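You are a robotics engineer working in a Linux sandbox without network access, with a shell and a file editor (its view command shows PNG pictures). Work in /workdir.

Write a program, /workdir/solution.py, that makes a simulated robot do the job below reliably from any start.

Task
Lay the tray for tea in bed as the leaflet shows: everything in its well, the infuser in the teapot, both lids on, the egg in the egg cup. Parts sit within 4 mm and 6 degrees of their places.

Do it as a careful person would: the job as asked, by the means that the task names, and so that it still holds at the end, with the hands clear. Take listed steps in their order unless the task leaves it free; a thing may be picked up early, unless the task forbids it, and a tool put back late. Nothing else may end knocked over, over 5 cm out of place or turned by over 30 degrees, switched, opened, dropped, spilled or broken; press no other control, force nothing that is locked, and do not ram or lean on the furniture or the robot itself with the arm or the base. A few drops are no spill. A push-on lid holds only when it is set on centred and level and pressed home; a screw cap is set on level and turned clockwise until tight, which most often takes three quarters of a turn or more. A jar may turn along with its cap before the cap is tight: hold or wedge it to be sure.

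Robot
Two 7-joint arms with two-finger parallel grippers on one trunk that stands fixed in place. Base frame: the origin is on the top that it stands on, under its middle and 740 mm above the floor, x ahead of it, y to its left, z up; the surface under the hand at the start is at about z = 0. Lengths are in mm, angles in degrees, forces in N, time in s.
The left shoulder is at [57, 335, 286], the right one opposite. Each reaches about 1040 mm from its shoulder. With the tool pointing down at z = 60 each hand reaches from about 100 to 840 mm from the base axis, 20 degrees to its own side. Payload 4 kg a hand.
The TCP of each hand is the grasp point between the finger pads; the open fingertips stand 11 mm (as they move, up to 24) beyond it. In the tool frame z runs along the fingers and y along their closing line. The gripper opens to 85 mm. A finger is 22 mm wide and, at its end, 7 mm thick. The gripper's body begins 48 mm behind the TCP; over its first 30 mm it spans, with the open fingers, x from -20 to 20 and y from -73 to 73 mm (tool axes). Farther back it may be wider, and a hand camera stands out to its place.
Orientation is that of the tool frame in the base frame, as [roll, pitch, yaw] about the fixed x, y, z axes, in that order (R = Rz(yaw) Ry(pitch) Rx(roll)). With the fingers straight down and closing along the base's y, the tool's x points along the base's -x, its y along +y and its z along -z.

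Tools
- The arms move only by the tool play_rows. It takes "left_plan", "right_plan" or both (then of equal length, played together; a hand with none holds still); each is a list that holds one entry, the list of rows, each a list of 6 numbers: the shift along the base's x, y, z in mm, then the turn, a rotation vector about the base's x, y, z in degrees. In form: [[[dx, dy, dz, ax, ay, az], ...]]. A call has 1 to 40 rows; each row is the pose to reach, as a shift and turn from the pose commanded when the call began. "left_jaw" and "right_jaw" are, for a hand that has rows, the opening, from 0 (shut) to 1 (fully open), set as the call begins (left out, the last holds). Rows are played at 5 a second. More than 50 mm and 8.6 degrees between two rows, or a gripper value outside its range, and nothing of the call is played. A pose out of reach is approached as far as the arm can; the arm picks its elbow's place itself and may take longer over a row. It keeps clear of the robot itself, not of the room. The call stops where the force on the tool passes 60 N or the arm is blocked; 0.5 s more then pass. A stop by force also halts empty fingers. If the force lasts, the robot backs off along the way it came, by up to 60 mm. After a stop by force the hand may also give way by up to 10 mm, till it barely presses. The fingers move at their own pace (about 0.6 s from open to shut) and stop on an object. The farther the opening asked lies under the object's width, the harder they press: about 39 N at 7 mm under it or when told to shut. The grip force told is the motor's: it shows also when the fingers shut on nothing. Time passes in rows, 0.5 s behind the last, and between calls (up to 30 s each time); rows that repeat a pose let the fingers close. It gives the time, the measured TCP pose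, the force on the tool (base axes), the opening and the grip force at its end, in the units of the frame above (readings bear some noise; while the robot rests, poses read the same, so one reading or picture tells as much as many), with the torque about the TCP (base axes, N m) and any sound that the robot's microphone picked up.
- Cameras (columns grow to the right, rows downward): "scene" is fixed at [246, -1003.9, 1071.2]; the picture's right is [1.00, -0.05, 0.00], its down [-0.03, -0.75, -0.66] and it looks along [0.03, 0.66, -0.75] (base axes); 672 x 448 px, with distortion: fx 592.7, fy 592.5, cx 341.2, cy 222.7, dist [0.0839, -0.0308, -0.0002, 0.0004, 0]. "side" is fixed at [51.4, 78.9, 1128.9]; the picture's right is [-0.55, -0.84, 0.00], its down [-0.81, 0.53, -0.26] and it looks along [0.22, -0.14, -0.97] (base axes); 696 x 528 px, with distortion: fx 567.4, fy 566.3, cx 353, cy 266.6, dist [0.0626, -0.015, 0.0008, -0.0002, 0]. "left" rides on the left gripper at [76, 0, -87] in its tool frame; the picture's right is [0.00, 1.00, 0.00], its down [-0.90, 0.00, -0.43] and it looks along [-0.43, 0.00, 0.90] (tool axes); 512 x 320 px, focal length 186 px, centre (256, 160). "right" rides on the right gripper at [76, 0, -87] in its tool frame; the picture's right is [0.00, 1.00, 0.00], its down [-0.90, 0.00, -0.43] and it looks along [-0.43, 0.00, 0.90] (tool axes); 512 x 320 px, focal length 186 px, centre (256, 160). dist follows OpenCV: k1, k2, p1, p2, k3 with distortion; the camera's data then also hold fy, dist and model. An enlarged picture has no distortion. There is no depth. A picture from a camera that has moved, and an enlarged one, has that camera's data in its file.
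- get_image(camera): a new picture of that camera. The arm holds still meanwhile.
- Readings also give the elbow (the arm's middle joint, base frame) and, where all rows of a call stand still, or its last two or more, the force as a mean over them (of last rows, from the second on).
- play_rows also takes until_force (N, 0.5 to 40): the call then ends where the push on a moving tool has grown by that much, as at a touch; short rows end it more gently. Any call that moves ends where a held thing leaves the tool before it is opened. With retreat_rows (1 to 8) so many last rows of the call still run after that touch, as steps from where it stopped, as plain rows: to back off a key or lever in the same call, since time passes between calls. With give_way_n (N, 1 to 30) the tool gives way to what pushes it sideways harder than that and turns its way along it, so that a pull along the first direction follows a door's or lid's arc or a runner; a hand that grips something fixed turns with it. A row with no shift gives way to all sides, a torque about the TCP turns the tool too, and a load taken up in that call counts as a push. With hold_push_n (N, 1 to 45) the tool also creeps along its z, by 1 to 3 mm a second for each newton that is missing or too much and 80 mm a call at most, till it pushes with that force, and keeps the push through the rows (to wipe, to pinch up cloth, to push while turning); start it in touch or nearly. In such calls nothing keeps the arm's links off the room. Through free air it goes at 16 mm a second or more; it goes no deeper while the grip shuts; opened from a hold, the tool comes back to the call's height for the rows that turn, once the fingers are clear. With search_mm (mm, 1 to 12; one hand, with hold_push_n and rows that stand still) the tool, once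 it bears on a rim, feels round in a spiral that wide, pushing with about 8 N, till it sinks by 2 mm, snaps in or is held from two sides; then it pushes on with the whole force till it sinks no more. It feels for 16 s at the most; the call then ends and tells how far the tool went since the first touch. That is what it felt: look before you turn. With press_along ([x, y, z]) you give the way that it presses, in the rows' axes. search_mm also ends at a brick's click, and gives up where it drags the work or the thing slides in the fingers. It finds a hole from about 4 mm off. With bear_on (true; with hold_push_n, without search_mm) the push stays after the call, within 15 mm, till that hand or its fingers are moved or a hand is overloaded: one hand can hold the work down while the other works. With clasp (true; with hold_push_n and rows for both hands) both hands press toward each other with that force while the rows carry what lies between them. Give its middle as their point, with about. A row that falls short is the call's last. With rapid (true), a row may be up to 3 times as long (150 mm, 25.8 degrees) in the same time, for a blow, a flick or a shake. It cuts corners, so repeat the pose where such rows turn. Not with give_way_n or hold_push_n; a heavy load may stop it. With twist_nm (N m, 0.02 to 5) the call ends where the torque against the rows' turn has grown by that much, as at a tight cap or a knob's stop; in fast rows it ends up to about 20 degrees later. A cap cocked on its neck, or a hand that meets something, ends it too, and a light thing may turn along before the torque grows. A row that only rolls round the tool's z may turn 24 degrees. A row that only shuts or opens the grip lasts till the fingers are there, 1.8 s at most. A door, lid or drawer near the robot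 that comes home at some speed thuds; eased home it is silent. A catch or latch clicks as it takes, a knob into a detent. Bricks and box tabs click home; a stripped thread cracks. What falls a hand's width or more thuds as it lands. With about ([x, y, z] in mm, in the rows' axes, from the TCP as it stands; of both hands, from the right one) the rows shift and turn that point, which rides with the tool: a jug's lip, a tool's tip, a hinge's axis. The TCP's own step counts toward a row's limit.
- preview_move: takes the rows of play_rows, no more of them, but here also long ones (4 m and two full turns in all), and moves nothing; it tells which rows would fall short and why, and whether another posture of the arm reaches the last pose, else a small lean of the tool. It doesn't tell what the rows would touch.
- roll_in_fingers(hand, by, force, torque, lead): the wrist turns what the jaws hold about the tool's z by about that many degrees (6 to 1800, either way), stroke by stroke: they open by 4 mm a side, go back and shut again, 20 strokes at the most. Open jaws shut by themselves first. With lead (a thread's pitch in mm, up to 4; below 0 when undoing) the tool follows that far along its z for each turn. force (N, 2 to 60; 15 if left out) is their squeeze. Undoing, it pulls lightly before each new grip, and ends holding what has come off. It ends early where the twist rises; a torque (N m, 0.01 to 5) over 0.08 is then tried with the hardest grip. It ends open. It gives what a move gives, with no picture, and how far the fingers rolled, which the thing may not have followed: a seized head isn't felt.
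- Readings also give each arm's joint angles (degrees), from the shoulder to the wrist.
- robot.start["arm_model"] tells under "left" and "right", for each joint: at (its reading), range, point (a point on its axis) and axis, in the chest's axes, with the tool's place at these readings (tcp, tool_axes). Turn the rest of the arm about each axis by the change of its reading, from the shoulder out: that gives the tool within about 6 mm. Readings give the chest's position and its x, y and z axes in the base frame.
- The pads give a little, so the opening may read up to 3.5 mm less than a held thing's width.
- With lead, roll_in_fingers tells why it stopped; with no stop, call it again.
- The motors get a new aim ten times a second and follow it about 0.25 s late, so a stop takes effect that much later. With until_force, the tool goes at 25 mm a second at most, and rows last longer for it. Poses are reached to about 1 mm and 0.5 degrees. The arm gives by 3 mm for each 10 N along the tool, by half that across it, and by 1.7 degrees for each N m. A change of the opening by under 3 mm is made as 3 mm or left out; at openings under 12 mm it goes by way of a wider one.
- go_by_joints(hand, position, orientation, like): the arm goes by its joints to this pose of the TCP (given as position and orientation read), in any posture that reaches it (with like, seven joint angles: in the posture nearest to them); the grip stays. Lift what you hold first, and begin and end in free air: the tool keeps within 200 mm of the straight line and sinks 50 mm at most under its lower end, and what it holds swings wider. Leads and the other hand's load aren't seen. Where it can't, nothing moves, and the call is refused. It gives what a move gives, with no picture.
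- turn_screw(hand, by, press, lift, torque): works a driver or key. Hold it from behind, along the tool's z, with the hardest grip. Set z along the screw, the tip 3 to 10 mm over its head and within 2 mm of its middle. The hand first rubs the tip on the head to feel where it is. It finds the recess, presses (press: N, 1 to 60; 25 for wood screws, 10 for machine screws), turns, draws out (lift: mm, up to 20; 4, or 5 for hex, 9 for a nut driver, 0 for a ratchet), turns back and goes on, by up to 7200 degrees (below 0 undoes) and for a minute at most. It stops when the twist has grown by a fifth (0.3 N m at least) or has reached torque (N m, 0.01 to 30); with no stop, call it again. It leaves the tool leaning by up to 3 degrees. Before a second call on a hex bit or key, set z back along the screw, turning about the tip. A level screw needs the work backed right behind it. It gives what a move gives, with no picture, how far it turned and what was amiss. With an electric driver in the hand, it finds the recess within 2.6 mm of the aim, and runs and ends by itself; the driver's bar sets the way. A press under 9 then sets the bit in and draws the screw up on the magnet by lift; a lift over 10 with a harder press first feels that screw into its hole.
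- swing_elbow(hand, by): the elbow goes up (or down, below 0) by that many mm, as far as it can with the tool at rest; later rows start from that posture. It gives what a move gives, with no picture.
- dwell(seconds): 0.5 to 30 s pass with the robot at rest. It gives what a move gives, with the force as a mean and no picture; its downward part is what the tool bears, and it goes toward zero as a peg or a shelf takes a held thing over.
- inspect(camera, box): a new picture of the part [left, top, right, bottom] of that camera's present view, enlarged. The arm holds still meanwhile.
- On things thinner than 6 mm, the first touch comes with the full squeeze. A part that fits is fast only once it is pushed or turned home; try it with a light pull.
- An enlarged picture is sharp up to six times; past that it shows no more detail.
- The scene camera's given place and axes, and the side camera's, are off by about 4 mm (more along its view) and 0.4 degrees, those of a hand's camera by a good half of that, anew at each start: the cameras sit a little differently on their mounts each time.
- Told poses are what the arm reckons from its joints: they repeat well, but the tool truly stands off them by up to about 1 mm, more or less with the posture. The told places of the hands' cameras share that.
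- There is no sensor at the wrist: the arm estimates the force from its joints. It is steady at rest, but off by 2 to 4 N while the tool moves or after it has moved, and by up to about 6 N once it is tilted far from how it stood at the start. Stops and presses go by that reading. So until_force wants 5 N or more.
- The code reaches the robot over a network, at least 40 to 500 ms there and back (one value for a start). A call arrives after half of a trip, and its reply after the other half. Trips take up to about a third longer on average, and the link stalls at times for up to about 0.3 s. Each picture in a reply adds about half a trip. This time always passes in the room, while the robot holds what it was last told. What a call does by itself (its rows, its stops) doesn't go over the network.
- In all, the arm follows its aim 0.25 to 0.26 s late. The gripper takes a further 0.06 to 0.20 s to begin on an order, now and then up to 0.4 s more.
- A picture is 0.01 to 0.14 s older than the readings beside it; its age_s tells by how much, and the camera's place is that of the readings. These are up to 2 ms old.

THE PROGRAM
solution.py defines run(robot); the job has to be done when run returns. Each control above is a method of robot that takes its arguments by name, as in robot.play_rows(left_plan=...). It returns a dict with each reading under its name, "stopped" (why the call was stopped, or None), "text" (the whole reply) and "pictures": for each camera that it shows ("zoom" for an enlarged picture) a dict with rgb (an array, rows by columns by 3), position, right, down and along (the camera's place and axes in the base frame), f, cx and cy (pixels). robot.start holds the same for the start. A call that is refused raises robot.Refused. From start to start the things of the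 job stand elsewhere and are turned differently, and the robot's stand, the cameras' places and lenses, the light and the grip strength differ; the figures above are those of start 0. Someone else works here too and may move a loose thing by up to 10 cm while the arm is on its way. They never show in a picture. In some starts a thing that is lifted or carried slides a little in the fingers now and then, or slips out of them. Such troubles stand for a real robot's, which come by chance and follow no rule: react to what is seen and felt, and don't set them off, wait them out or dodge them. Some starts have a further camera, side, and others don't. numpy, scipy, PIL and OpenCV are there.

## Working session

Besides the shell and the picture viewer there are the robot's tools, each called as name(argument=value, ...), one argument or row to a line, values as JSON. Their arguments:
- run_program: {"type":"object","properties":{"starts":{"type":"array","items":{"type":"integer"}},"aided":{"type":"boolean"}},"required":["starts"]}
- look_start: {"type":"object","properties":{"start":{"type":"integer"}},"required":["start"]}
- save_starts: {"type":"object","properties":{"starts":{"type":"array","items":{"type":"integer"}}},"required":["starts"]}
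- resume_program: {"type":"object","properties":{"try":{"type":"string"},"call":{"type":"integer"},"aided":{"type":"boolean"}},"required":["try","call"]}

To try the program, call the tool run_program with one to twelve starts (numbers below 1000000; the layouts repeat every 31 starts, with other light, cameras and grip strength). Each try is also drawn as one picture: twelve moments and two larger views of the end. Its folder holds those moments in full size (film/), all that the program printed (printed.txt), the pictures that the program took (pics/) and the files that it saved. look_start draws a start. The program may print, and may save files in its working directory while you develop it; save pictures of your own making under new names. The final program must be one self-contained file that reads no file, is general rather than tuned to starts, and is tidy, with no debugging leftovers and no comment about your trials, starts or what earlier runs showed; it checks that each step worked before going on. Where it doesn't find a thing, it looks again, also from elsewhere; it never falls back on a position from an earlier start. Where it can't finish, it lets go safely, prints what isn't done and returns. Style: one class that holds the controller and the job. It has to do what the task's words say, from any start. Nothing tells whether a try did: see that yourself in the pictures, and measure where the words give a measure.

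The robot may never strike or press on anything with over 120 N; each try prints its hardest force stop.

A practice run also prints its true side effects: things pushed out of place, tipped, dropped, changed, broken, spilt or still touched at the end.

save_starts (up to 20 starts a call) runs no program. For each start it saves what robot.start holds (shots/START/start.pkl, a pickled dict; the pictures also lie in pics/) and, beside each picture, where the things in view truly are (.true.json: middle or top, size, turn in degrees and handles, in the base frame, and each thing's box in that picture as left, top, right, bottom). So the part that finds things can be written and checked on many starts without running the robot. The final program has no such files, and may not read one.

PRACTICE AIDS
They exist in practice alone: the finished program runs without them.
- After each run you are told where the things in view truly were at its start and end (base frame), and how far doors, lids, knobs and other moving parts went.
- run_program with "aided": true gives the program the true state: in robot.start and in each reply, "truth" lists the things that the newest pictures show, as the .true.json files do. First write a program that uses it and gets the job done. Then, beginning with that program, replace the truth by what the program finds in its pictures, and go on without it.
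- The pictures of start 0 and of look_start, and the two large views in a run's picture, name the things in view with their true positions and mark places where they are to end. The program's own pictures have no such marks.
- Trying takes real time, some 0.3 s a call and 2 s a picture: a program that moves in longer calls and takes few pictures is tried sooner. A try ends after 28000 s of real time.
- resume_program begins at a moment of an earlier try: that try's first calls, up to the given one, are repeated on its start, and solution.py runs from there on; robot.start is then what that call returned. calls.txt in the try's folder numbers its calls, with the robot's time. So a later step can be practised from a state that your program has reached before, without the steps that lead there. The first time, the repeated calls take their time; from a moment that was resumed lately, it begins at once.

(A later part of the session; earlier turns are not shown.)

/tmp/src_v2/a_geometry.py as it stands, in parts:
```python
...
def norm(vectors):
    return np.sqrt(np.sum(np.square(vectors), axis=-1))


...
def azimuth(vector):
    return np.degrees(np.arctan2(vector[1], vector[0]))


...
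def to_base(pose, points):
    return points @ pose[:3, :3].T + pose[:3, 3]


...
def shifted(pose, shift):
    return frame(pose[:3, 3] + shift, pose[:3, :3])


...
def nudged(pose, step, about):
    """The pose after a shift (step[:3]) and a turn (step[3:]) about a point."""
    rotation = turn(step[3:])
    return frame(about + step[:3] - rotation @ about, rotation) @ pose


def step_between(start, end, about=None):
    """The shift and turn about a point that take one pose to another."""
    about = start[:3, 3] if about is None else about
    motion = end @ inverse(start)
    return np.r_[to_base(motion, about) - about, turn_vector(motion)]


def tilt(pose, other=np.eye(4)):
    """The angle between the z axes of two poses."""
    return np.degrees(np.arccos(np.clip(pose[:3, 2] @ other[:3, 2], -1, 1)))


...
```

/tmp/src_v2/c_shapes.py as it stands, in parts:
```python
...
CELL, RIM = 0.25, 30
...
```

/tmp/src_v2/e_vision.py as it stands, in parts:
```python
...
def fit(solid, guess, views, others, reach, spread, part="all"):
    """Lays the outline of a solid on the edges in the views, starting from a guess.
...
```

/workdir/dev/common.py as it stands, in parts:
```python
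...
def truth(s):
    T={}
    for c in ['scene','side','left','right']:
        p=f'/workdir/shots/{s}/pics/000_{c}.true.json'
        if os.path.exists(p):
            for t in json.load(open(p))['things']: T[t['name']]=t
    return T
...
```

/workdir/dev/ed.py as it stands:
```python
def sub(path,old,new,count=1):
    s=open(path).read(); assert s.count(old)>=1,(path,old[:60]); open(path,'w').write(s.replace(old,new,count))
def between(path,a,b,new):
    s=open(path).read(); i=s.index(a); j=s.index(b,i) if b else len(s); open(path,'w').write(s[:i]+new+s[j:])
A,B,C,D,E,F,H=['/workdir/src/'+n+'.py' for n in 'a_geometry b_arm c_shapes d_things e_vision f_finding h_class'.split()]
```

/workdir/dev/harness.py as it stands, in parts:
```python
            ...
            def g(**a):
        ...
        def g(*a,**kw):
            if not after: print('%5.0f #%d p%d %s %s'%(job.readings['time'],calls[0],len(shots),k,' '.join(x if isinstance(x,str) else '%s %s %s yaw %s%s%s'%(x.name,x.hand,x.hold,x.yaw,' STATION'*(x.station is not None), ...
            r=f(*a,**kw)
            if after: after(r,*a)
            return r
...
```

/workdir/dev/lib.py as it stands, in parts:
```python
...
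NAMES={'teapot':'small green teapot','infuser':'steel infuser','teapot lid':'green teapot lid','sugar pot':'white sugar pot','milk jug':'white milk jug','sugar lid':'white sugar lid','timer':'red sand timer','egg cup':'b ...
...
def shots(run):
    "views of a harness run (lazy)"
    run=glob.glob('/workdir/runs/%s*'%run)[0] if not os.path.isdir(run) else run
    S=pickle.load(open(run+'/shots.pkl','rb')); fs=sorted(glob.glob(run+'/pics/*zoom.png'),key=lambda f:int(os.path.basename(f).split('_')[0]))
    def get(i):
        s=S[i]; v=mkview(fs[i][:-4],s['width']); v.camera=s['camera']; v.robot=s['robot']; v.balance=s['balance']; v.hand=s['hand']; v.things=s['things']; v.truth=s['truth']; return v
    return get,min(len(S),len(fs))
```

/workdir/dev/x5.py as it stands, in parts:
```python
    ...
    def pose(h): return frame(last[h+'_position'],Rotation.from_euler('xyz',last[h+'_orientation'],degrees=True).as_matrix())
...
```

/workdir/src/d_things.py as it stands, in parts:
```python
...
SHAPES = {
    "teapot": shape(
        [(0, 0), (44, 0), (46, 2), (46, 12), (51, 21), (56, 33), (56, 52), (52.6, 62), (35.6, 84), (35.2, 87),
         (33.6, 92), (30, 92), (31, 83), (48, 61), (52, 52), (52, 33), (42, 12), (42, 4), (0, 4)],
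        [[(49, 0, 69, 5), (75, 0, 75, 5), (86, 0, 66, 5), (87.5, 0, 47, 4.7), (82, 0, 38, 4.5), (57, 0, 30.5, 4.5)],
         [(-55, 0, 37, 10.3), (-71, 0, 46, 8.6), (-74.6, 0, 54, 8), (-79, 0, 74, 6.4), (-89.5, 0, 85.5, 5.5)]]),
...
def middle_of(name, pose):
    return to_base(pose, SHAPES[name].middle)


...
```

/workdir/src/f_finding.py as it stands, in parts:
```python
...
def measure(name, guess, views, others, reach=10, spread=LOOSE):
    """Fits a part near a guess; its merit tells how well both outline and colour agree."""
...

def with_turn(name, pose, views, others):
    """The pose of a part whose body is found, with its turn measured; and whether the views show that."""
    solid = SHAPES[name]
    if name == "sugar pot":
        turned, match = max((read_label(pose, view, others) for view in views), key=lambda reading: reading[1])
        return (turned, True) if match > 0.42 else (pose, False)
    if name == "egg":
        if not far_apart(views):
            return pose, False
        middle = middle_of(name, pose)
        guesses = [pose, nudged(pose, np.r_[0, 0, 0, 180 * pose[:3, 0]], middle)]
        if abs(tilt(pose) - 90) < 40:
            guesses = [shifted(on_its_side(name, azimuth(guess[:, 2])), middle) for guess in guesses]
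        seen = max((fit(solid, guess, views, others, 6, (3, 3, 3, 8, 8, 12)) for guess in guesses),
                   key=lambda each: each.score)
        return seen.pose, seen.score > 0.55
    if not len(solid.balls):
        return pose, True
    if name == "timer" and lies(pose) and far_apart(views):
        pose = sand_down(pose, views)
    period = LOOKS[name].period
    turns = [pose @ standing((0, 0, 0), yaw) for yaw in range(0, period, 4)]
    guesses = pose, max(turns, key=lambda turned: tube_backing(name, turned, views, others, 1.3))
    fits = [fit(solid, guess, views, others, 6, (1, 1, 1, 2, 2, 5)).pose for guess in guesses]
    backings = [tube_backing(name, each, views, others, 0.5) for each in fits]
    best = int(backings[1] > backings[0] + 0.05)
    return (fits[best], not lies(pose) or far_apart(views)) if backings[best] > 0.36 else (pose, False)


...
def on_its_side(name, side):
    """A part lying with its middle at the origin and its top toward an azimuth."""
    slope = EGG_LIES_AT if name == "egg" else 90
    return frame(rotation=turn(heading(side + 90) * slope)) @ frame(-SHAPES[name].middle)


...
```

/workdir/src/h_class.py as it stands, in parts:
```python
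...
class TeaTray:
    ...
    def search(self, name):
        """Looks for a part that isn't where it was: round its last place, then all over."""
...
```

View /workdir/runs/029_start15/film.png

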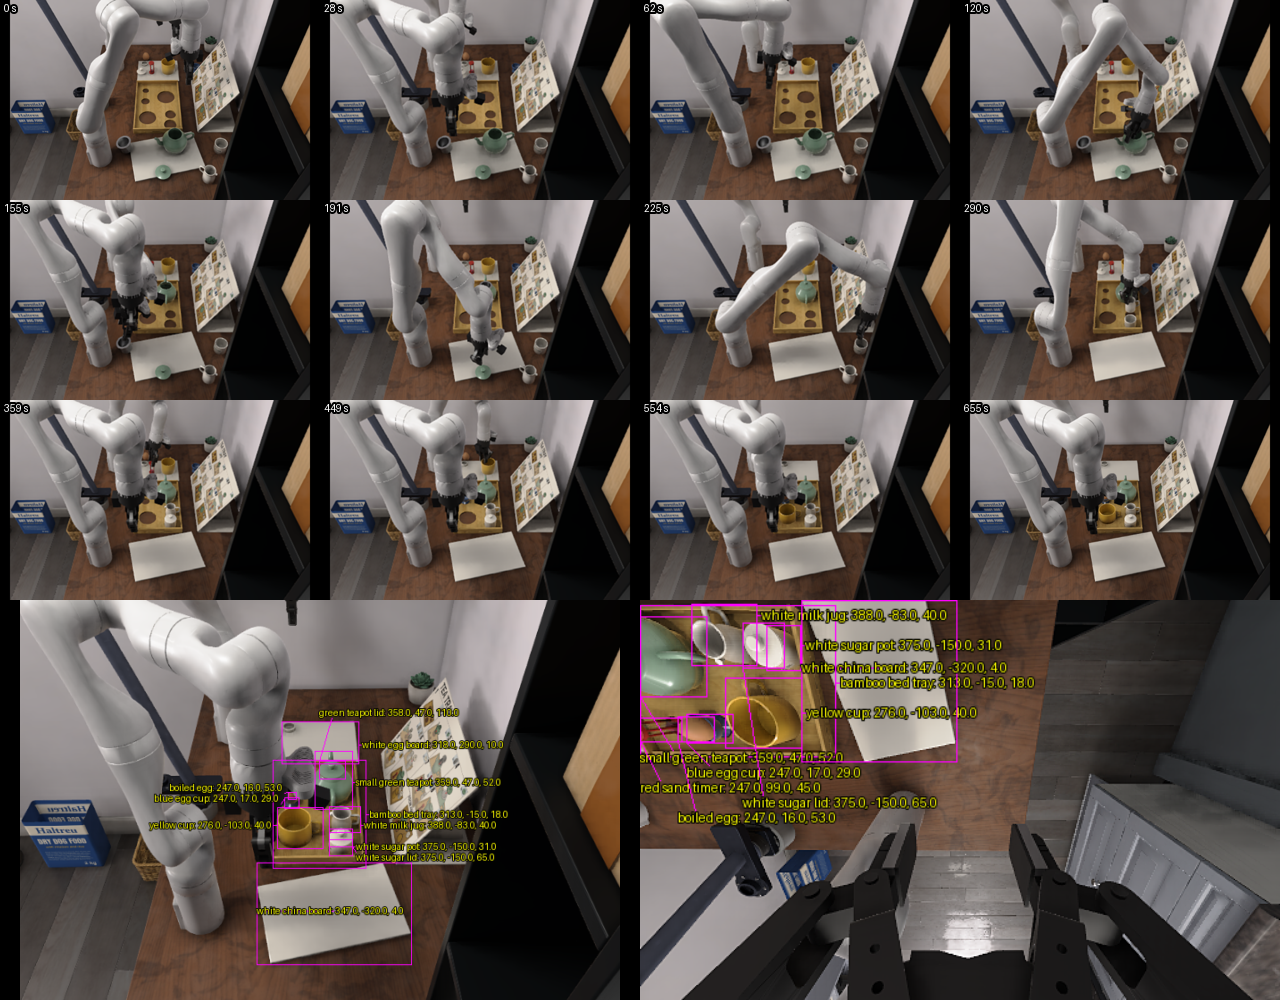

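```bash
cd /workdir && cat dev/lib.py; grep -c "RIM" runs/02[5-9]*/log.txt | tr '\n' ' '; echo; grep -h -A3 "study egg$" runs/02[6-9]*/log.txt | grep "egg ok" | awk '{print}' | cut -c1-150 | grep -v " off " | head -80
```

```text
import sys,glob,json,time,os
sys.path.insert(0,'/workdir/dev')
from common import load,truth,pic,sheet
for _f in sorted(glob.glob('/workdir/src/[a-g]_*.py')): exec(compile(open(_f).read(),_f,'exec'))
np.set_printoptions(precision=2,suppress=True,linewidth=170)
NAMES={'teapot':'small green teapot','infuser':'steel infuser','teapot lid':'green teapot lid','sugar pot':'white sugar pot','milk jug':'white milk jug','sugar lid':'white sugar lid','timer':'red sand timer','egg cup':'blue egg cup','egg':'boiled egg','cup':'yellow cup','tray':'bamboo bed tray','leaflet':'tea tray leaflet'}
OFF={'milk jug':9,'cup':14.5}
def true_pose(T,n):
    t=T[NAMES[n]]; return standing(t['centre'],t['yaw'])@frame((0,-OFF.get(n,0),-t['size'][2]/2))
def mkview(path,width=None,err=np.eye(4)):
    p=pic(path); R=np.stack([p['right'],p['down'],p['along']],1); u,_,v=np.linalg.svd(R); cam=frame(p['position'],u@v)
    tool=cam@inverse(HAND_CAMERA)
    return Record(image=np.float32(p['rgb']),camera=cam@err,told=cam,f=p['f'],centre=np.array([p['cx'],p['cy']])-.5,robot=placed(tool,hand_balls(85. if width is None else width))+(0,0,0,1.5),tool=tool,path=path)
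def overlay(view,items,others=(),k=2,crop=None,part='all',gain=1):
    im=cv2.resize(np.uint8(np.clip(view.image[:,:,::-1]*gain,0,255)),None,fx=k,fy=k,interpolation=cv2.INTER_CUBIC); allp=[]
    for i,(solid,pose) in enumerate(items):
        L=outline(solid,to_own(pose,view.camera[:3,3]),part); P=to_base(pose,L[:,:3]); P=P[unhidden(view,P,list(others)+items[:i]+items[i+1:])]
        for u in (project(view,P)[0]+.5)*k-.5: cv2.circle(im,tuple(np.int32(u*16)),int(9*k/2),(255,0,255),-1,cv2.LINE_AA,4); allp.append(u)
    if crop and allp:
        a=np.int32(np.maximum(np.min(allp,0)-crop,0)); b=np.int32(np.max(allp,0)+crop); im=im[a[1]:b[1],a[0]:b[0]]
    return im
def survey(run):
    d=json.load(open(run+'/shots.json')); fs=sorted(glob.glob(run+'/pics/*zoom.png')); V=[]
    for f,s in zip(fs,d['shots']):
        v=mkview(f[:-4]); v.hand=s['hand']; v.tool=np.array(s['tool']); V.append(v)
    return V,d['truth']
RUNS=sorted(glob.glob('/workdir/runs/009_*')+glob.glob('/workdir/runs/010_*'),key=lambda r:int(r.split('start')[1]))
def adj(pose,about):
    "maps a step in pose's own axes (about its origin) to a base step about a point"
    R=pose[:3,:3]; d=about-pose[:3,3]; K=np.array([[0,d[2],-d[1]],[-d[2],0,d[0]],[d[1],-d[0],0]])
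    return np.block([[R,K@R*np.pi/180],[np.zeros((3,3)),R]])
def own(step): return frame(step[:3],turn(step[3:]))
def orbit(run):
    d=json.load(open(run+'/shots.json')); fs=sorted(glob.glob(run+'/pics/*zoom.png')); V=[]; assert len(fs)==len(d['shots']),(len(fs),len(d['shots']))
    for f,s in zip(fs,d['shots']):
        v=mkview(f[:-4],s['width'],np.array(d['mounts'][s['hand']])); v.hand=s['hand']; v.tag=s['tag']; V.append(v)
    return V,{n:np.array(p) for n,p in d['things'].items()},d['truth']
import pickle
def shots(run):
    "views of a harness run (lazy)"
    run=glob.glob('/workdir/runs/%s*'%run)[0] if not os.path.isdir(run) else run
    S=pickle.load(open(run+'/shots.pkl','rb')); fs=sorted(glob.glob(run+'/pics/*zoom.png'),key=lambda f:int(os.path.basename(f).split('_')[0]))
    def get(i):
        s=S[i]; v=mkview(fs[i][:-4],s['width']); v.camera=s['camera']; v.robot=s['robot']; v.balance=s['balance']; v.hand=s['hand']; v.things=s['things']; v.truth=s['truth']; return v
    return get,min(len(S),len(fs))
runs/025_start2/log.txt:0 runs/025_start7/log.txt:0 runs/026_start11/log.txt:1 runs/026_start13/log.txt:2 runs/026_start16/log.txt:1 runs/026_start20/log.txt:1 runs/026_start25/log.txt:0 runs/026_start4/log.txt:0 runs/027_start1/log.txt:0 runs/027_start10/log.txt:0 runs/027_start15/log.txt:0 runs/027_start17/log.txt:0 runs/027_start18/log.txt:1 runs/027_start3/log.txt:0 runs/027_start5/log.txt:2 runs/027_start9/log.txt:0 runs/028_start19/log.txt:0 runs/028_start22/log.txt:0 runs/028_start24/log.txt:0 runs/028_start26/log.txt:5 runs/029_start15/log.txt:2 runs/029_start25/log.txt:0 runs/029_start27/log.txt:1 runs/029_start28/log.txt:0 runs/029_start29/log.txt:0 runs/029_start30/log.txt:0 
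        p112 egg ok s0.90 c0.81 n77 tilt 99.8 [401.6 371.8  24.1] ERR [-0.2 -1.1  0.5] yaw -0.0 ttilt 98 ?
        p113 egg ok s0.88 c0.86 n147 tilt 99.6 [401.7 371.7  24.2] ERR [-0.3 -1.1  0.7] yaw -0.0 ttilt 98 
        p119 egg ok s0.71 c0.86 n74 tilt 99.5 [330.8 260.1  30.3] ERR [ 2.5  0.8 -1.2] yaw -0.0 ttilt 98 ?
        p120 egg ok s0.61 c0.78 n139 tilt 96.0 [329.6 259.8  29.9] ERR [1.2 0.1 0. ] yaw 0.0 ttilt 98 
        p106 egg ok s0.86 c0.79 n77 tilt 99.3 [351.  318.9  23.2] ERR [-2.2 -1.5 -0.2] yaw 0.0 ttilt 98 ?
        p107 egg ok s0.56 c0.74 n149 tilt 99.6 [355.  319.2  24.9] ERR [ 1.  -1.4  1.4] yaw -0.0 ttilt 98 
        p113 egg ok s0.68 c0.90 n75 tilt 99.5 [321.7 239.6  30.1] ERR [ 3.2 -0.  -1.4] yaw 0.0 ttilt 98 ?
        p114 egg ok s0.57 c0.76 n151 tilt 95.4 [320.1 239.1  29.9] ERR [ 1.5 -0.9  0.4] yaw 0.0 ttilt 98 
        p109 egg ok s0.71 c0.74 n66 tilt 86.4 [377.8 414.6  20. ] ERR [-0.5  1.4  0.7] yaw -0.0 ttilt 76 ?
        p110 egg ok s0.61 c0.72 n144 tilt 76.8 [381.2 413.3  14.8] ERR [ 0.   0.2 -0. ] yaw 0.0 ttilt 76 
        p96 egg ok s0.86 c0.83 n66 tilt 101.1 [209.3 431.4  25.2] ERR [-0.2 -1.   1. ] yaw -0.0 ttilt 98 ?
        p97 egg ok s0.81 c0.72 n137 tilt 98.7 [210.1 430.6  24. ] ERR [ 0.1 -0.9  0.9] yaw -0.0 ttilt 98 
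        p95 egg ok s0.80 c0.82 n70 tilt 100.8 [331.8 475.2  23.5] ERR [ 1.5  0.1 -0.5] yaw 0.0 ttilt 98 ?
        p96 egg ok s0.74 c0.70 n144 tilt 97.2 [332.2 475.7  22.7] ERR [0.9 0.4 0.3] yaw 0.0 ttilt 98 
        p102 egg ok s0.77 c0.86 n75 tilt 97.2 [293.4 269.7  29.2] ERR [ 0.   0.3 -1.2] yaw -0.0 ttilt 98 ?
        p103 egg ok s0.59 c0.76 n145 tilt 98.5 [292.8 268.2  31.6] ERR [-1.1 -0.2  0.6] yaw -0.0 ttilt 98 
        p109 egg ok s0.76 c0.87 n76 tilt 98.3 [345.6 294.6  29.3] ERR [ 1.4  0.2 -1.6] yaw 0.0 ttilt 98 ?
        p110 egg ok s0.59 c0.78 n144 tilt 97.4 [343.9 294.6  30.9] ERR [ 0.  -0.5  0.4] yaw -0.0 ttilt 98 
        p97 egg ok s0.77 c0.81 n73 tilt 95.6 [265.5 466.7  21.9] ERR [ 0.1 -0.3  0.3] yaw -0.0 ttilt 98 ?
        p98 egg ok s0.80 c0.78 n148 tilt 97.9 [265.4 467.1  23.4] ERR [-0.2 -0.1  0.7] yaw -0.0 ttilt 98 
        p96 egg ok s0.86 c0.70 n73 tilt 0.7 [259.1 412.5  -1.4] ERR [ 0.3 -0.7 -1.4] yaw 0.0 ttilt 0 ?
        p97 egg ok s0.71 c0.70 n146 tilt 0.4 [259.3 412.9  -0.9] ERR [ 0.4 -0.3 -0.9] yaw 0.0 ttilt 0 
        p98 egg ok s0.79 c0.73 n74 tilt 1.2 [308.2 418.7   5.7] ERR [ 1.6 -0.7 -2.3] yaw -0.0 ttilt 0 ?
        p99 egg ok s0.64 c0.72 n147 tilt 1.2 [308.2 418.2   6.5] ERR [ 1.  -0.3 -1.5] yaw -0.0 ttilt 0 
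        p107 egg ok s0.75 c0.73 n75 tilt 2.1 [306.1 417.9   6.4] ERR [ 1.8 -0.4 -1.7] yaw 0.0 ttilt 0 ?
        p108 egg ok s0.73 c0.73 n148 tilt 0.4 [306.2 419.1   7.2] ERR [ 1.1  0.2 -0.8] yaw -0.0 ttilt 0 
        p118 egg ok s0.84 c0.75 n71 tilt 1.3 [240.3 408.6  -1.6] ERR [-0.6 -1.  -1.6] yaw -0.0 ttilt 0 ?
        p119 egg ok s0.60 c0.75 n143 tilt 0.8 [240.3 407.8  -1. ] ERR [-0.8 -0.9 -1. ] yaw -0.0 ttilt 0 
        p97 egg ok s0.85 c0.69 n73 tilt 2.4 [363.8 475.    0.4] ERR [0.1 0.8 0.4] yaw -0.0 ttilt 0 ?
        p98 egg ok s0.79 c0.64 n146 tilt 0.2 [364.  475.2  -0.7] ERR [ 1.   0.3 -0.7] yaw 0.0 ttilt 0 
        p101 egg ok s0.85 c0.62 n69 tilt 1.4 [204.2 405.3  -2. ] ERR [ 0.8 -0.9 -2. ] yaw -0.0 ttilt 0 ?
        p102 egg ok s0.59 c0.64 n142 tilt 0.5 [204.7 405.1  -1.3] ERR [ 0.5 -0.8 -1.3] yaw -0.0 ttilt 0 
        p95 egg ok s0.81 c0.60 n71 tilt 1.1 [290.  407.1  -0.2] ERR [ 0.5  0.9 -0.2] yaw 0.0 ttilt 0 ?
        p96 egg ok s0.80 c0.62 n146 tilt 0.3 [289.4 406.6  -0.5] ERR [ 0.5  0.7 -0.5] yaw 0.0 ttilt 0 
        p96 egg ok s0.89 c0.69 n72 tilt 1.8 [152.1 346.   -0.3] ERR [ 0.3  0.2 -0.3] yaw 0.0 ttilt 0 ?
        p97 egg ok s0.70 c0.57 n145 tilt 1.4 [151.6 345.9  -0.6] ERR [-0.   0.4 -0.6] yaw -0.0 ttilt 0 
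        p101 egg ok s0.90 c0.85 n71 tilt 2.6 [158.1 402.1   1. ] ERR [-1.1  1.1  1. ] yaw 0.0 ttilt 0 ?
        p102 egg ok s0.75 c0.82 n145 tilt 0.2 [158.  401.6  -1.6] ERR [ 0.1  0.6 -1.6] yaw -0.0 ttilt 0 
        p130 egg ok s0.87 c0.67 n79 tilt 1.0 [376.4 424.6  -0.6] ERR [-0.7  1.1 -0.6] yaw -0.0 ttilt 0 ?
        p131 egg ok s0.85 c0.70 n153 tilt 0.3 [376.9 424.9  -1. ] ERR [-0.2  1.  -1. ] yaw 0.0 ttilt 0 
        p139 egg ok s0.58 c0.72 n59 tilt 105.4 [251.3  76.1  45.1] ERR [-5.  -2.1  5. ] yaw 0.0 ttilt 98 ?
        p140 egg ok s0.47 c0.58 n128 tilt 99.4 [255.4  77.3  37.4] ERR [-0.5 -0.2 -0. ] yaw 0.0 ttilt 98 
        p140 egg ok s0.82 c0.64 n76 tilt 0.7 [402.1 469.5  -0.8] ERR [-0.1 -0.2 -0.8] yaw -0.0 ttilt 0 ?
        p141 egg ok s0.83 c0.62 n149 tilt 0.6 [401.8 469.7  -0.6] ERR [-0.4 -0.1 -0.6] yaw 0.0 ttilt 0 
        p108 egg ok s0.83 c0.92 n68 tilt 1.6 [263.3 338.2   6.9] ERR [ 1.   1.2 -1.1] yaw 0.0 ttilt 0 ?
        p109 egg ok s0.74 c0.82 n143 tilt 1.3 [263.  338.2   8.1] ERR [0.2 0.6 0.1] yaw 0.0 ttilt 0 
        p163 egg ok s0.85 c0.79 n73 tilt 0.2 [192.3 377.3  -0.8] ERR [ 0.2 -0.8 -0.8] yaw -0.0 ttilt 0 ?
        p164 egg ok s0.84 c0.74 n145 tilt 0.6 [192.3 377.6  -1. ] ERR [ 0.2 -0.6 -1. ] yaw -0.0 ttilt 0 
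        p96 egg ok s0.84 c0.74 n69 tilt 1.2 [240.1 408.5  -1.9] ERR [-0.7 -1.  -1.9] yaw -0.0 ttilt 0 ?
        p97 egg ok s0.57 c0.76 n144 tilt 178.2 [238.8 409.7  53.9] ERR [-2.  -0.1 -0.1] yaw 0.0 ttilt 0 
        p111 egg ok s0.61 c0.55 n75 tilt 178.2 [240.4 408.5  52. ] ERR [-0.3 -1.3 -1.9] yaw -0.0 ttilt 0 ?
        p112 egg ok s0.52 c0.63 n151 tilt 0.9 [241.6 407.3  -1.4] ERR [ 0.2 -1.4 -1.4] yaw 0.0 ttilt 0 
        p98 egg ok s0.82 c0.81 n73 tilt 99.7 [333.  475.2  23.1] ERR [ 2.3  0.  -0.4] yaw -0.0 ttilt 98 ?
        p99 egg ok s0.82 c0.72 n150 tilt 97.8 [332.6 475.5  23.4] ERR [1.2 0.1 0.7] yaw 0.0 ttilt 98 
        p105 egg ok s0.73 c0.86 n61 tilt 97.8 [323.6 308.6  29.6] ERR [ 1.4  1.  -1. ] yaw 0.0 ttilt 98 ?
        p106 egg ok s0.62 c0.80 n133 tilt 95.0 [321.9 309.   30.1] ERR [-0.3  1.2  0.7] yaw 0.0 ttilt 98 
        p105 egg ok s0.86 c0.74 n68 tilt 0.9 [168.5 397.2  -0.5] ERR [-0.9 -0.9 -0.5] yaw -0.0 ttilt 0 ?
        p106 egg ok s0.63 c0.70 n144 tilt 1.5 [168.5 396.4  -0.9] ERR [-0.6 -0.9 -0.9] yaw 0.0 ttilt 0 
        p97 egg ok s0.89 c0.91 n78 tilt 0.3 [478.4 329.2  -0.4] ERR [-0.7  0.1 -0.4] yaw 0.0 ttilt 0 ?
        p98 egg ok s0.86 c0.84 n151 tilt 0.2 [478.8 329.5  -1.1] ERR [-0.1  0.4 -1.1] yaw -0.0 ttilt 0 
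        p96 egg ok s0.91 c0.83 n71 tilt 0.7 [181.6 419.5  -0.3] ERR [ 0.4 -0.7 -0.3] yaw 0.0 ttilt 0 ?
        p97 egg ok s0.60 c0.75 n142 tilt 2.6 [181.9 420.7   1.1] ERR [ 1.7 -0.2  1. ] yaw 0.0 ttilt 0 
        p96 egg ok s0.83 c0.64 n75 tilt 0.8 [330.5 413.5  -2.3] ERR [-0.2 -0.7 -2.4] yaw 0.0 ttilt 0 ?
        p97 egg ok s0.57 c0.67 n146 tilt 0.9 [330.5 413.2  -1.7] ERR [-0.8 -0.5 -1.7] yaw 0.0 ttilt 0 
```

```bash
cd /workdir && cat > dev/t_egg.py <<'E'
exec(open('/workdir/dev/lib.py').read())
import re
for run in sorted(glob.glob('/workdir/runs/02[5-9]*')):
    if not os.path.exists(run+'/shots.pkl'): continue
    L=open(run+'/log.txt').read().split('\n'); get,N=shots(run)
    for i,l in enumerate(L):
        if l.endswith('study egg') and ' egg ok' in L[i+1] and ' egg ok' in L[i+2]:
            a,b=[int(re.search(r'p(\d+)',x).group(1)) for x in L[i+1:i+3]]
            if b+1>=N: continue
            V=[get(a),get(b)]; after=get(b+1).things; pose=after['egg']; tt=V[1].truth[NAMES['egg']].get('tilt',0)
            if tilt(pose)>150: pose=nudged(pose,np.r_[0,0,0,180*pose[:3,0]],middle_of('egg',pose))
            others=[(SHAPES[n],p) for n,p in V[1].things.items() if n!='egg']
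            mid=middle_of('egg',pose); G=[pose,nudged(pose,np.r_[0,0,0,180*pose[:3,0]],mid)]
            if abs(tilt(pose)-90)<40: G=[shifted(on_its_side('egg',azimuth(g[:,2])),mid) for g in G]
            J=[fit(SHAPES['egg'],g,V,others,6,(3,3,3,8,8,12)) for g in G]
            S=[[fit(SHAPES['egg'],g,[v],others,5,(2,2,2,3,3,3)).score for v in V] for g in G]
            print(run[-11:],a,'tt',tt,'joint %.2f %.2f d %.2f'%(J[0].score,J[1].score,J[0].score-J[1].score),'| each',np.round(S[0],2),np.round(S[1],2),'d %.2f'%(np.mean(S[0])-np.mean(S[1])),'tilt %.1f'%tilt(J[0].pose))
E
python dev/t_egg.py
```

```text
/025_start2 125 tt 0 joint 0.80 0.61 d 0.18 | each [0.9 0.9] [0.67 0.68] d 0.23 tilt 0.6
/025_start2 137 tt 1 joint 0.77 0.56 d 0.21 | each [0.84 0.72] [0.54 0.52] d 0.25 tilt 1.4
/025_start2 153 tt 1 joint 0.78 0.59 d 0.18 | each [0.84 0.72] [0.56 0.51] d 0.25 tilt 1.4
/025_start7 121 tt 0 joint 0.82 0.61 d 0.22 | each [0.87 0.89] [0.66 0.64] d 0.23 tilt 0.7
/025_start7 133 tt 0 joint 0.73 0.55 d 0.18 | each [0.67 0.81] [0.57 0.57] d 0.17 tilt 0.4
026_start11 112 tt 98 joint 0.88 0.63 d 0.25 | each [0.9  0.91] [0.48 0.65] d 0.34 tilt 99.6
026_start11 119 tt 98 joint 0.68 0.47 d 0.22 | each [0.74 0.74] [0.57 0.36] d 0.28 tilt 96.0
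026_start11 134 tt 23 joint 0.75 0.56 d 0.19 | each [0.75 0.78] [0.66 0.5 ] d 0.19 tilt 22.2
026_start11 146 tt 0 joint 0.65 0.51 d 0.14 | each [0.6  0.78] [0.53 0.51] d 0.17 tilt 2.7
026_start13 106 tt 98 joint 0.57 0.51 d 0.06 | each [0.87 0.88] [0.45 0.65] d 0.32 tilt 99.6
026_start13 113 tt 98 joint 0.65 0.39 d 0.26 | each [0.72 0.7 ] [0.52 0.46] d 0.22 tilt 95.4
026_start13 129 tt 15 joint 0.61 0.52 d 0.10 | each [0.6  0.77] [0.57 0.46] d 0.17 tilt 13.0
026_start13 141 tt 3 joint 0.50 0.45 d 0.05 | each [0.58 0.77] [0.46 0.59] d 0.15 tilt 1.0
026_start13 154 tt 0 joint 0.54 0.41 d 0.13 | each [0.58 0.76] [0.47 0.54] d 0.16 tilt 2.6
026_start13 171 tt 0 joint 0.57 0.45 d 0.12 | each [0.6  0.75] [0.5  0.52] d 0.17 tilt 2.6
026_start13 177 tt 0 joint 0.57 0.43 d 0.14 | each [0.62 0.74] [0.5  0.48] d 0.19 tilt 0.8
026_start16 109 tt 76 joint 0.83 0.49 d 0.34 | each [0.65 0.87] [0.47 0.44] d 0.31 tilt 76.7
026_start16 121 tt 2 joint 0.65 0.48 d 0.16 | each [0.69 0.82] [0.52 0.53] d 0.23 tilt 6.0
026_start16 133 tt 0 joint 0.54 0.44 d 0.11 | each [0.61 0.79] [0.47 0.61] d 0.16 tilt 9.4
026_start20 96 tt 98 joint 0.82 0.58 d 0.24 | each [0.87 0.91] [0.41 0.61] d 0.38 tilt 98.7
026_start20 115 tt 19 joint 0.71 0.54 d 0.17 | each [0.76 0.71] [0.54 0.4 ] d 0.26 tilt 17.7
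026_start20 127 tt 2 joint 0.74 0.56 d 0.18 | each [0.79 0.71] [0.58 0.55] d 0.19 tilt 2.9
026_start25 95 tt 98 joint 0.81 0.53 d 0.28 | each [0.89 0.88] [0.52 0.55] d 0.35 tilt 97.4
026_start25 102 tt 98 joint 0.60 0.49 d 0.11 | each [0.8  0.74] [0.59 0.37] d 0.29 tilt 98.5
026_start25 109 tt 98 joint 0.62 0.46 d 0.16 | each [0.78 0.74] [0.6  0.37] d 0.28 tilt 97.5
/026_start4 97 tt 98 joint 0.84 0.52 d 0.32 | each [0.88 0.86] [0.51 0.63] d 0.31 tilt 97.9
/026_start4 109 tt 0 joint 0.59 0.45 d 0.14 | each [0.67 0.77] [0.58 0.54] d 0.16 tilt 3.4
/027_start1 96 tt 0 joint 0.72 0.64 d 0.08 | each [0.88 0.9 ] [0.79 0.65] d 0.17 tilt 0.3
/027_start1 108 tt 0 joint 0.77 0.56 d 0.20 | each [0.84 0.78] [0.57 0.51] d 0.27 tilt 2.0
027_start10 98 tt 0 joint 0.65 0.54 d 0.11 | each [0.81 0.81] [0.61 0.61] d 0.20 tilt 1.2
027_start10 107 tt 0 joint 0.78 0.58 d 0.20 | each [0.82 0.81] [0.61 0.61] d 0.20 tilt 0.4
027_start10 119 tt 0 joint 0.78 0.58 d 0.20 | each [0.82 0.79] [0.57 0.56] d 0.24 tilt 0.9
027_start15 118 tt 0 joint 0.63 0.62 d 0.01 | each [0.88 0.91] [0.79 0.65] d 0.18 tilt 0.8
027_start15 130 tt 2 joint 0.83 0.59 d 0.24 | each [0.84 0.84] [0.54 0.57] d 0.28 tilt 0.8
027_start17 97 tt 0 joint 0.84 0.59 d 0.25 | each [0.86 0.88] [0.64 0.65] d 0.22 tilt 0.2
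027_start17 109 tt 1 joint 0.75 0.59 d 0.17 | each [0.83 0.74] [0.65 0.51] d 0.20 tilt 1.6
027_start18 101 tt 0 joint 0.61 0.58 d 0.04 | each [0.88 0.91] [0.79 0.63] d 0.19 tilt 0.5
027_start18 116 tt 18 joint 0.79 0.66 d 0.12 | each [0.85 0.75] [0.76 0.58] d 0.13 tilt 18.2
027_start18 128 tt 0 joint 0.65 0.50 d 0.15 | each [0.7  0.78] [0.51 0.56] d 0.20 tilt 0.6
/027_start3 95 tt 0 joint 0.82 0.67 d 0.14 | each [0.84 0.89] [0.74 0.66] d 0.17 tilt 0.3
/027_start3 107 tt 2 joint 0.76 0.56 d 0.21 | each [0.79 0.76] [0.52 0.52] d 0.25 tilt 1.6
/027_start5 96 tt 0 joint 0.70 0.60 d 0.10 | each [0.91 0.84] [0.68 0.62] d 0.22 tilt 1.4
/027_start5 111 tt 22 joint 0.76 0.58 d 0.18 | each [0.79 0.77] [0.49 0.65] d 0.21 tilt 21.4
/027_start5 128 tt 18 joint 0.72 0.54 d 0.17 | each [0.74 0.8 ] [0.58 0.52] d 0.22 tilt 18.4
/027_start5 140 tt 0 joint 0.73 0.54 d 0.19 | each [0.71 0.79] [0.55 0.53] d 0.21 tilt 2.0
/027_start9 101 tt 0 joint 0.85 0.70 d 0.14 | each [0.91 0.89] [0.83 0.65] d 0.15 tilt 0.2
/027_start9 113 tt 1 joint 0.79 0.58 d 0.22 | each [0.81 0.83] [0.51 0.51] d 0.31 tilt 1.4
028_start19 130 tt 0 joint 0.86 0.60 d 0.26 | each [0.88 0.9 ] [0.67 0.65] d 0.23 tilt 0.3
028_start19 139 tt 98 joint 0.61 0.39 d 0.22 | each [0.54 0.68] [0.44 0.38] d 0.20 tilt 99.4
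028_start22 140 tt 0 joint 0.83 0.61 d 0.22 | each [0.82 0.89] [0.6  0.64] d 0.24 tilt 0.6
028_start24 108 tt 0 joint 0.76 0.67 d 0.08 | each [0.85 0.88] [0.74 0.64] d 0.17 tilt 1.4
028_start24 120 tt 1 joint 0.53 0.41 d 0.12 | each [0.68 0.86] [0.54 0.56] d 0.22 tilt 1.3
028_start26 163 tt 0 joint 0.84 0.69 d 0.15 | each [0.86 0.86] [0.67 0.77] d 0.14 tilt 0.6
028_start26 180 tt 22 joint 0.73 0.46 d 0.27 | each [0.76 0.7 ] [0.51 0.53] d 0.21 tilt 20.1
028_start26 192 tt 3 joint 0.76 0.57 d 0.19 | each [0.78 0.78] [0.49 0.53] d 0.27 tilt 1.7
028_start26 320 tt 19 joint 0.59 0.49 d 0.10 | each [0.52 0.72] [0.39 0.56] d 0.14 tilt 18.3
028_start26 442 tt 19 joint 0.62 0.51 d 0.11 | each [0.53 0.75] [0.4  0.57] d 0.15 tilt 18.3
028_start26 480 tt 19 joint 0.60 0.50 d 0.10 | each [0.52 0.72] [0.42 0.57] d 0.12 tilt 18.5
028_start26 640 tt 19 joint 0.63 0.50 d 0.12 | each [0.55 0.74] [0.45 0.56] d 0.14 tilt 18.6
029_start15 96 tt 0 joint 0.57 0.55 d 0.02 | each [0.87 0.9 ] [0.79 0.65] d 0.16 tilt 1.9
029_start15 111 tt 0 joint 0.60 0.53 d 0.06 | each [0.88 0.91] [0.62 0.65] d 0.26 tilt 1.0
029_start15 123 tt 14 joint 0.80 0.53 d 0.27 | each [0.8  0.81] [0.58 0.52] d 0.26 tilt 12.7
029_start15 135 tt 14 joint 0.74 0.55 d 0.20 | each [0.8  0.77] [0.55 0.53] d 0.25 tilt 14.0
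029_start15 147 tt 0 joint 0.62 0.53 d 0.09 | each [0.7  0.82] [0.57 0.55] d 0.21 tilt 5.2
029_start25 98 tt 98 joint 0.83 0.56 d 0.26 | each [0.89 0.85] [0.52 0.56] d 0.33 tilt 97.8
029_start25 105 tt 98 joint 0.63 0.44 d 0.19 | each [0.74 0.7 ] [0.39 0.53] d 0.26 tilt 95.3
029_start25 117 tt 0 joint 0.68 0.55 d 0.13 | each [0.71 0.79] [0.59 0.58] d 0.16 tilt 2.6
029_start27 105 tt 0 joint 0.63 0.58 d 0.04 | each [0.87 0.89] [0.81 0.63] d 0.16 tilt 1.6
029_start27 117 tt 19 joint 0.78 0.64 d 0.14 | each [0.82 0.81] [0.76 0.58] d 0.14 tilt 19.8
029_start27 129 tt 0 joint 0.77 0.59 d 0.19 | each [0.81 0.79] [0.55 0.54] d 0.26 tilt 1.3
029_start28 97 tt 0 joint 0.86 0.62 d 0.24 | each [0.9  0.92] [0.67 0.65] d 0.25 tilt 0.2
029_start28 109 tt 1 joint 0.77 0.56 d 0.20 | each [0.83 0.74] [0.58 0.49] d 0.25 tilt 1.6
029_start29 96 tt 0 joint 0.61 0.58 d 0.03 | each [0.92 0.9 ] [0.85 0.66] d 0.16 tilt 2.2
029_start29 108 tt 2 joint 0.82 0.58 d 0.24 | each [0.84 0.82] [0.58 0.55] d 0.27 tilt 2.2
029_start30 96 tt 0 joint 0.57 0.53 d 0.04 | each [0.86 0.9 ] [0.62 0.63] d 0.25 tilt 0.9
029_start30 108 tt 0 joint 0.78 0.57 d 0.22 | each [0.81 0.79] [0.55 0.56] d 0.25 tilt 1.2
```

```bash
cd /workdir && cat > dev/t_egg.py <<'E'
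exec(open('/workdir/dev/lib.py').read())
import re
E=[]
for run in sorted(glob.glob('/workdir/runs/02[5-9]*')):
    if not os.path.exists(run+'/shots.pkl'): continue
    L=open(run+'/log.txt').read().split('\n'); get,N=shots(run)
    for i,l in enumerate(L):
        if l.endswith('study egg') and ' egg ok' in L[i+1] and ' egg ok' in L[i+2]:
            a,b=[int(re.search(r'p(\d+)',x).group(1)) for x in L[i+1:i+3]]
            if b+1>=N: continue
            V=[get(a),get(b)]; after=get(b+1).things; pose=V[1].things['egg']; t=V[1].truth[NAMES['egg']]; tt=t.get('tilt',0)
            if tilt(pose)>150: pose=nudged(pose,np.r_[0,0,0,180*pose[:3,0]],middle_of('egg',pose))
            others=[(SHAPES[n],p) for n,p in V[1].things.items() if n!='egg']; S=SHAPES['egg']
            g=measure('egg',pose,V,others).pose
            mid=middle_of('egg',g)
            if abs(tilt(g)-90)<40: g=shifted(on_its_side('egg',azimuth(after['egg'][:,2])),mid)
            J=fit(S,g,V,others,6,(3,3,3,8,8,12))
            mid=middle_of('egg',J.pose)
            each=[fit(S,J.pose,[v],others,5,(2,2,2,6,6,6)) for v in V]
            W=[Record(**{**vars(v),'camera':shifted(v.camera,mid-middle_of('egg',e.pose))}) for v,e in zip(V,each)]
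            K=fit(S,J.pose,W,others,4,(1,1,1,8,8,12))
            mean=np.mean([middle_of('egg',e.pose) for e in each],axis=0)
            # information fusion
            A=np.diag(np.array([8,8,8,20,20,20.])**-2); b_=np.zeros(6)
            for e in each:
                w=np.linalg.inv(np.linalg.inv(e.weight+1e-4*np.eye(6))+np.diag([1,1,1,.01,.01,.01])); A+=w; b_+=w@step_between(J.pose,e.pose,mid)
            F=nudged(J.pose,np.linalg.solve(A,b_),mid)
            r=[tilt(J.pose)-tt,tilt(K.pose)-tt,tilt(F)-tt,norm(mid-t['centre']),norm(mean-t['centre']),norm(middle_of('egg',F)-t['centre']),J.score,K.score]; E.append(r+[tt,g[2,3]>20 and tt<50])
            if max(np.abs(r[:3]))>2.5: print(run[-11:],a,'tt',tt,np.round(r,1))
E=np.array(E); print(np.sqrt((E**2).mean(0)),np.abs(E).max(0),E[:,6:8].min(0)); c=E[:,-1]>0; print(c.sum(),np.sqrt((E[c]**2).mean(0)),np.abs(E[c]).max(0))
E
python dev/t_egg.py
```

```text
026_start11 119 tt 98 [-2.  -1.9 -2.8  0.5  0.6  0.6  0.7  0.7]
026_start11 146 tt 0 [2.7 0.1 0.8 0.6 1.4 1.  0.6 0.7]
026_start13 113 tt 98 [-2.6 -2.2 -2.5  1.8  1.8  1.4  0.6  0.7]
026_start13 154 tt 0 [2.6 0.5 0.2 0.8 1.8 1.5 0.5 0.7]
026_start13 171 tt 0 [3.3 1.4 0.8 0.6 1.7 1.2 0.6 0.7]
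026_start16 121 tt 2 [4.2 1.  0.8 2.  2.4 2.1 0.6 0.8]
026_start16 133 tt 0 [7.9 1.7 2.2 1.2 1.4 1.1 0.5 0.7]
026_start25 109 tt 98 [-0.6 -2.5 -2.6  1.7  1.3  1.2  0.6  0.7]
/026_start4 109 tt 0 [3.4 0.9 0.9 3.3 3.  2.9 0.6 0.7]
029_start15 147 tt 0 [4.6 0.4 0.  1.5 1.5 1.4 0.6 0.8]
029_start25 105 tt 98 [-2.3 -3.5 -3.8  0.8  0.5  0.5  0.6  0.7]
029_start25 117 tt 0 [2.6 0.4 0.5 0.8 1.2 1.  0.7 0.8]
029_start29 96 tt 0 [2.6 0.8 0.4 3.1 2.1 1.4 0.6 0.9]
[ 1.73  1.07  1.08  1.39  1.6   1.4   0.72  0.78 40.72  0.74] [ 7.85  3.51  3.76  3.32  2.98  2.91  0.88  0.9  98.    1.  ] [0.5 0.6]
42 [ 2.07  0.84  0.87  1.45  1.74  1.6   0.7   0.74 10.88  1.  ] [ 7.85  2.12  2.4   3.32  2.98  2.91  0.83  0.84 23.    1.  ]
```

```bash
cd /workdir && python - <<'E'
exec(open('/workdir/dev/ed.py').read())
sub(F,'''def with_turn(name, pose, views, others):''','''def fit_lean(solid, guess, views, others):
    """Fits a solid so that views which disagree a little on where it is don't make it lean."""
    pose, agreeing = fit(solid, guess, views, others, 6, (3, 3, 3, 8, 8, 12)).pose, []
    for view in views:
        alone = fit(solid, pose, [view], others, 5, (2, 2, 2, 6, 6, 6)).pose
        camera = shifted(view.camera, to_base(pose, solid.middle) - to_base(alone, solid.middle))
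        agreeing.append(Record(**{**vars(view), "camera": camera}))
    return fit(solid, pose, agreeing, others, 4, (1, 1, 1, 8, 8, 12))


def with_turn(name, pose, views, others):''')
sub(F,'''        seen = max((fit(solid, guess, views, others, 6, (3, 3, 3, 8, 8, 12)) for guess in guesses),
                   key=lambda each: each.score)
''','''        seen = max((fit_lean(solid, guess, views, others) for guess in guesses), key=lambda each: each.score)
''')
E
cat > dev/t_egg.py <<'E'
exec(open('/workdir/dev/lib.py').read())
import re
E=[]; f0=fit_lean; got=[]
def fit_lean(*a): got.append(f0(*a)); return got[-1]
for run in sorted(glob.glob('/workdir/runs/02[5-9]*')):
    if not os.path.exists(run+'/shots.pkl'): continue
    L=open(run+'/log.txt').read().split('\n'); get,N=shots(run)
    for i,l in enumerate(L):
        if l.endswith('study egg') and ' egg ok' in L[i+1] and ' egg ok' in L[i+2]:
            a,b=[int(re.search(r'p(\d+)',x).group(1)) for x in L[i+1:i+3]]
            if b+1>=N: continue
            V=[get(a),get(b)]; after=get(b+1).things; pose=V[1].things['egg']; t=V[1].truth[NAMES['egg']]; tt=t.get('tilt',0)
            others=[(SHAPES[n],p) for n,p in V[1].things.items() if n!='egg']
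            g=measure('egg',pose,V,others).pose; t0=time.time()
            p,sure=with_turn('egg',g,V,others)
            r=[tilt(p)-tt,norm(middle_of('egg',p)-t['centre']),abs(got[-1].score-got[-2].score),max(got[-1].score,got[-2].score),tilt(p,after['egg']),time.time()-t0]; E.append(r)
            if abs(r[0])>2.5 or r[2]<.13 or not sure or r[4]>10: print(run[-11:],a,'tt',tt,np.round(r,2),sure)
E=np.array(E); print(np.sqrt((E**2).mean(0)),np.abs(E).max(0),E.min(0))
E
python dev/t_egg.py
```

```text
026_start25 109 tt 98 [-2.95  1.5   0.24  0.71  2.44  0.2 ] True
028_start26 320 tt 19 [-0.97  0.87  0.1   0.6   0.53  0.21] True
028_start26 480 tt 19 [-0.67  0.94  0.12  0.6   0.49  0.22] True
028_start26 640 tt 19 [-0.65  1.36  0.08  0.63  1.61  0.22] True
029_start15 96 tt 0 [  0.59   1.18   0.17   0.87 177.75   0.21] True
029_start25 105 tt 98 [-3.57  0.78  0.23  0.67  1.15  0.22] True
[ 1.09  1.35  0.21  0.78 20.44  0.21] [  3.57   3.32   0.33   0.9  177.75   0.25] [-3.57  0.41  0.08  0.6   0.06  0.2 ]
```

```bash
cd /workdir && grep -h "TRUE" runs/02[5-9]*/log.txt | grep -o "sugar pot [^,]*" | tr '\n' ' '; echo; grep -n "sugar pot" runs/029_start15/log.txt | cut -c1-170; grep -h "TRUE" runs/02[5-9]*/log.txt | grep -o "infuser [^,]*" | tr '\n' ' '
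```

```text
sugar pot 1.0/0/0 sugar pot 1.4/1/0 sugar pot 0.0/2/0 sugar pot 1.0/-1/0 sugar pot 1.4/1/0 sugar pot 1.1/1/0 sugar pot 1.0/0/0 sugar pot 1.0/-1/0 sugar pot 1.0/-1/0 sugar pot 1.0/0/0 sugar pot 1.0/-2/0 sugar pot 1.0/0/0 sugar pot 1.4/0/0 sugar pot 1.0/0/0 sugar pot 1.9/0/0 sugar pot 1.0/-1/0 sugar pot 1.0/0/0 sugar pot 1.1/1/0 sugar pot 1.4/-1/0 sugar pot 0.0/-1/0 sugar pot 0.0/-4/0 sugar pot 1.0/0/0 sugar pot 0.0/-1/0 sugar pot 1.4/-1/0 sugar pot 1.0/1/0 sugar pot 1.0/-1/0 
1:        p13 sugar pot ok s0.77 c0.78 n438 tilt 0.1 [ 597.3 -292.9    0.4] ERR [-0.7  0.1  0.4] yaw 49.0 ttilt 0 ?
59:  217 #100 p44 lay sugar pot
60:  217 #100 p44 study sugar pot
61:        p44 sugar pot ok s0.82 c0.78 n194 tilt 0.2 [ 597.9 -292.6    0.6] ERR [0.  0.3 0.6] yaw -1.5 ttilt 0 
62:  225 #104 p45 pick sugar pot right (15, 0, 0) yaw 0
63:        p46 sugar pot ok s0.81 c0.67 n214 tilt 0.2 [ 597.3 -292.7    0.8] ERR [-0.6  0.2  0.8] yaw -1.5 ttilt 0 
64:        p47 sugar pot ok s0.76 c0.67 n210 tilt 0.2 [ 597.4 -292.7    0.8] ERR [-0.5  0.2  0.8] yaw -1.5 ttilt 0 
65:        p48 sugar pot ok s0.74 c0.65 n204 tilt 0.1 [ 597.4 -292.8    0.8] ERR [-0.6  0.2  0.8] yaw -1.5 ttilt 0 
69:        p50 sugar pot ok s0.69 c0.64 n195 tilt 0.3 off [-0.9  0.5 48.4  0.1] ERR [-0.7  0.4  0.8] yaw -1.0 ttilt 0 
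70:        p52 sugar pot ok s0.71 c0.61 n195 tilt 0.5 off [ 0.6 -0.3 14.3  0.1] ERR [-0.2  0.2  0.6] yaw 3.0 ttilt 0 
72:        p53 sugar pot ok s0.71 c0.61 n176 tilt 0.2 off [-0.4  0.3  0.2 -0.3] ERR [-0.9  0.   0.7] yaw 3.5 ttilt 0 
74:        p54 sugar pot ok s0.81 c0.63 n214 tilt 0.4 off [-0.3  0.7  0.  -0.3] ERR [-0.8  0.4  0.6] yaw 3.5 ttilt 0 ?
75:  253 #123 p55 lay sugar pot
76:  253 #123 p55 study sugar pot
77:        p55 sugar pot ok s0.75 c0.82 n166 tilt 0.1 off [-0.5  1.1  0.  -3.8] ERR [-1.1  0.7  0.5] yaw -0.0 ttilt 0 
101:        p71 sugar pot ok s0.86 c0.51 n87 tilt 0.2 off [-0.1  0.   0.7 -3.9] ERR [-0.2  0.1  1.2] yaw -0.0 ttilt 0 
103:        p73 sugar pot ok s0.85 c0.20 n65 tilt 0.1 off [-0.   0.   1.2 -3.9] ERR [-0.1  0.1  1.5] yaw -0.0 ttilt 0 
220:TRUE teapot 0.0/0/0, infuser 2.1/0/0, teapot lid 1.1/0/0, sugar pot 0.0/-4/0, milk jug 0.0/0/0, sugar lid 0.5/-0/0, timer 1.0/0/0, egg cup 2.1/0/0, egg 1.0/0/0, cup 0
infuser 2.9/-0/0 infuser 371.0/0/17 BAD infuser 1.1/-0/0 infuser 0.5/-0/0 infuser 0.5/0/0 infuser 1.9/0/0 infuser 0.5/-0/0 infuser 1.1/0/0 infuser 2.3/-0/0 infuser 3.0/-0/0 infuser 1.1/0/0 infuser 2.3/0/0 infuser 1.5/-0/0 infuser 3.0/0/0 infuser 2.4/0/1 infuser 2.1/-0/0 infuser 1.5/0/0 infuser 3.0/0/0 infuser 0.5/-0/0 infuser 435.4/-0/82 BAD infuser 2.1/0/0 infuser 2.3/-0/0 infuser 2.9/-0/0 infuser 1.8/-0/0 infuser 1.1/-0/0 infuser 2.9/0/0 
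```

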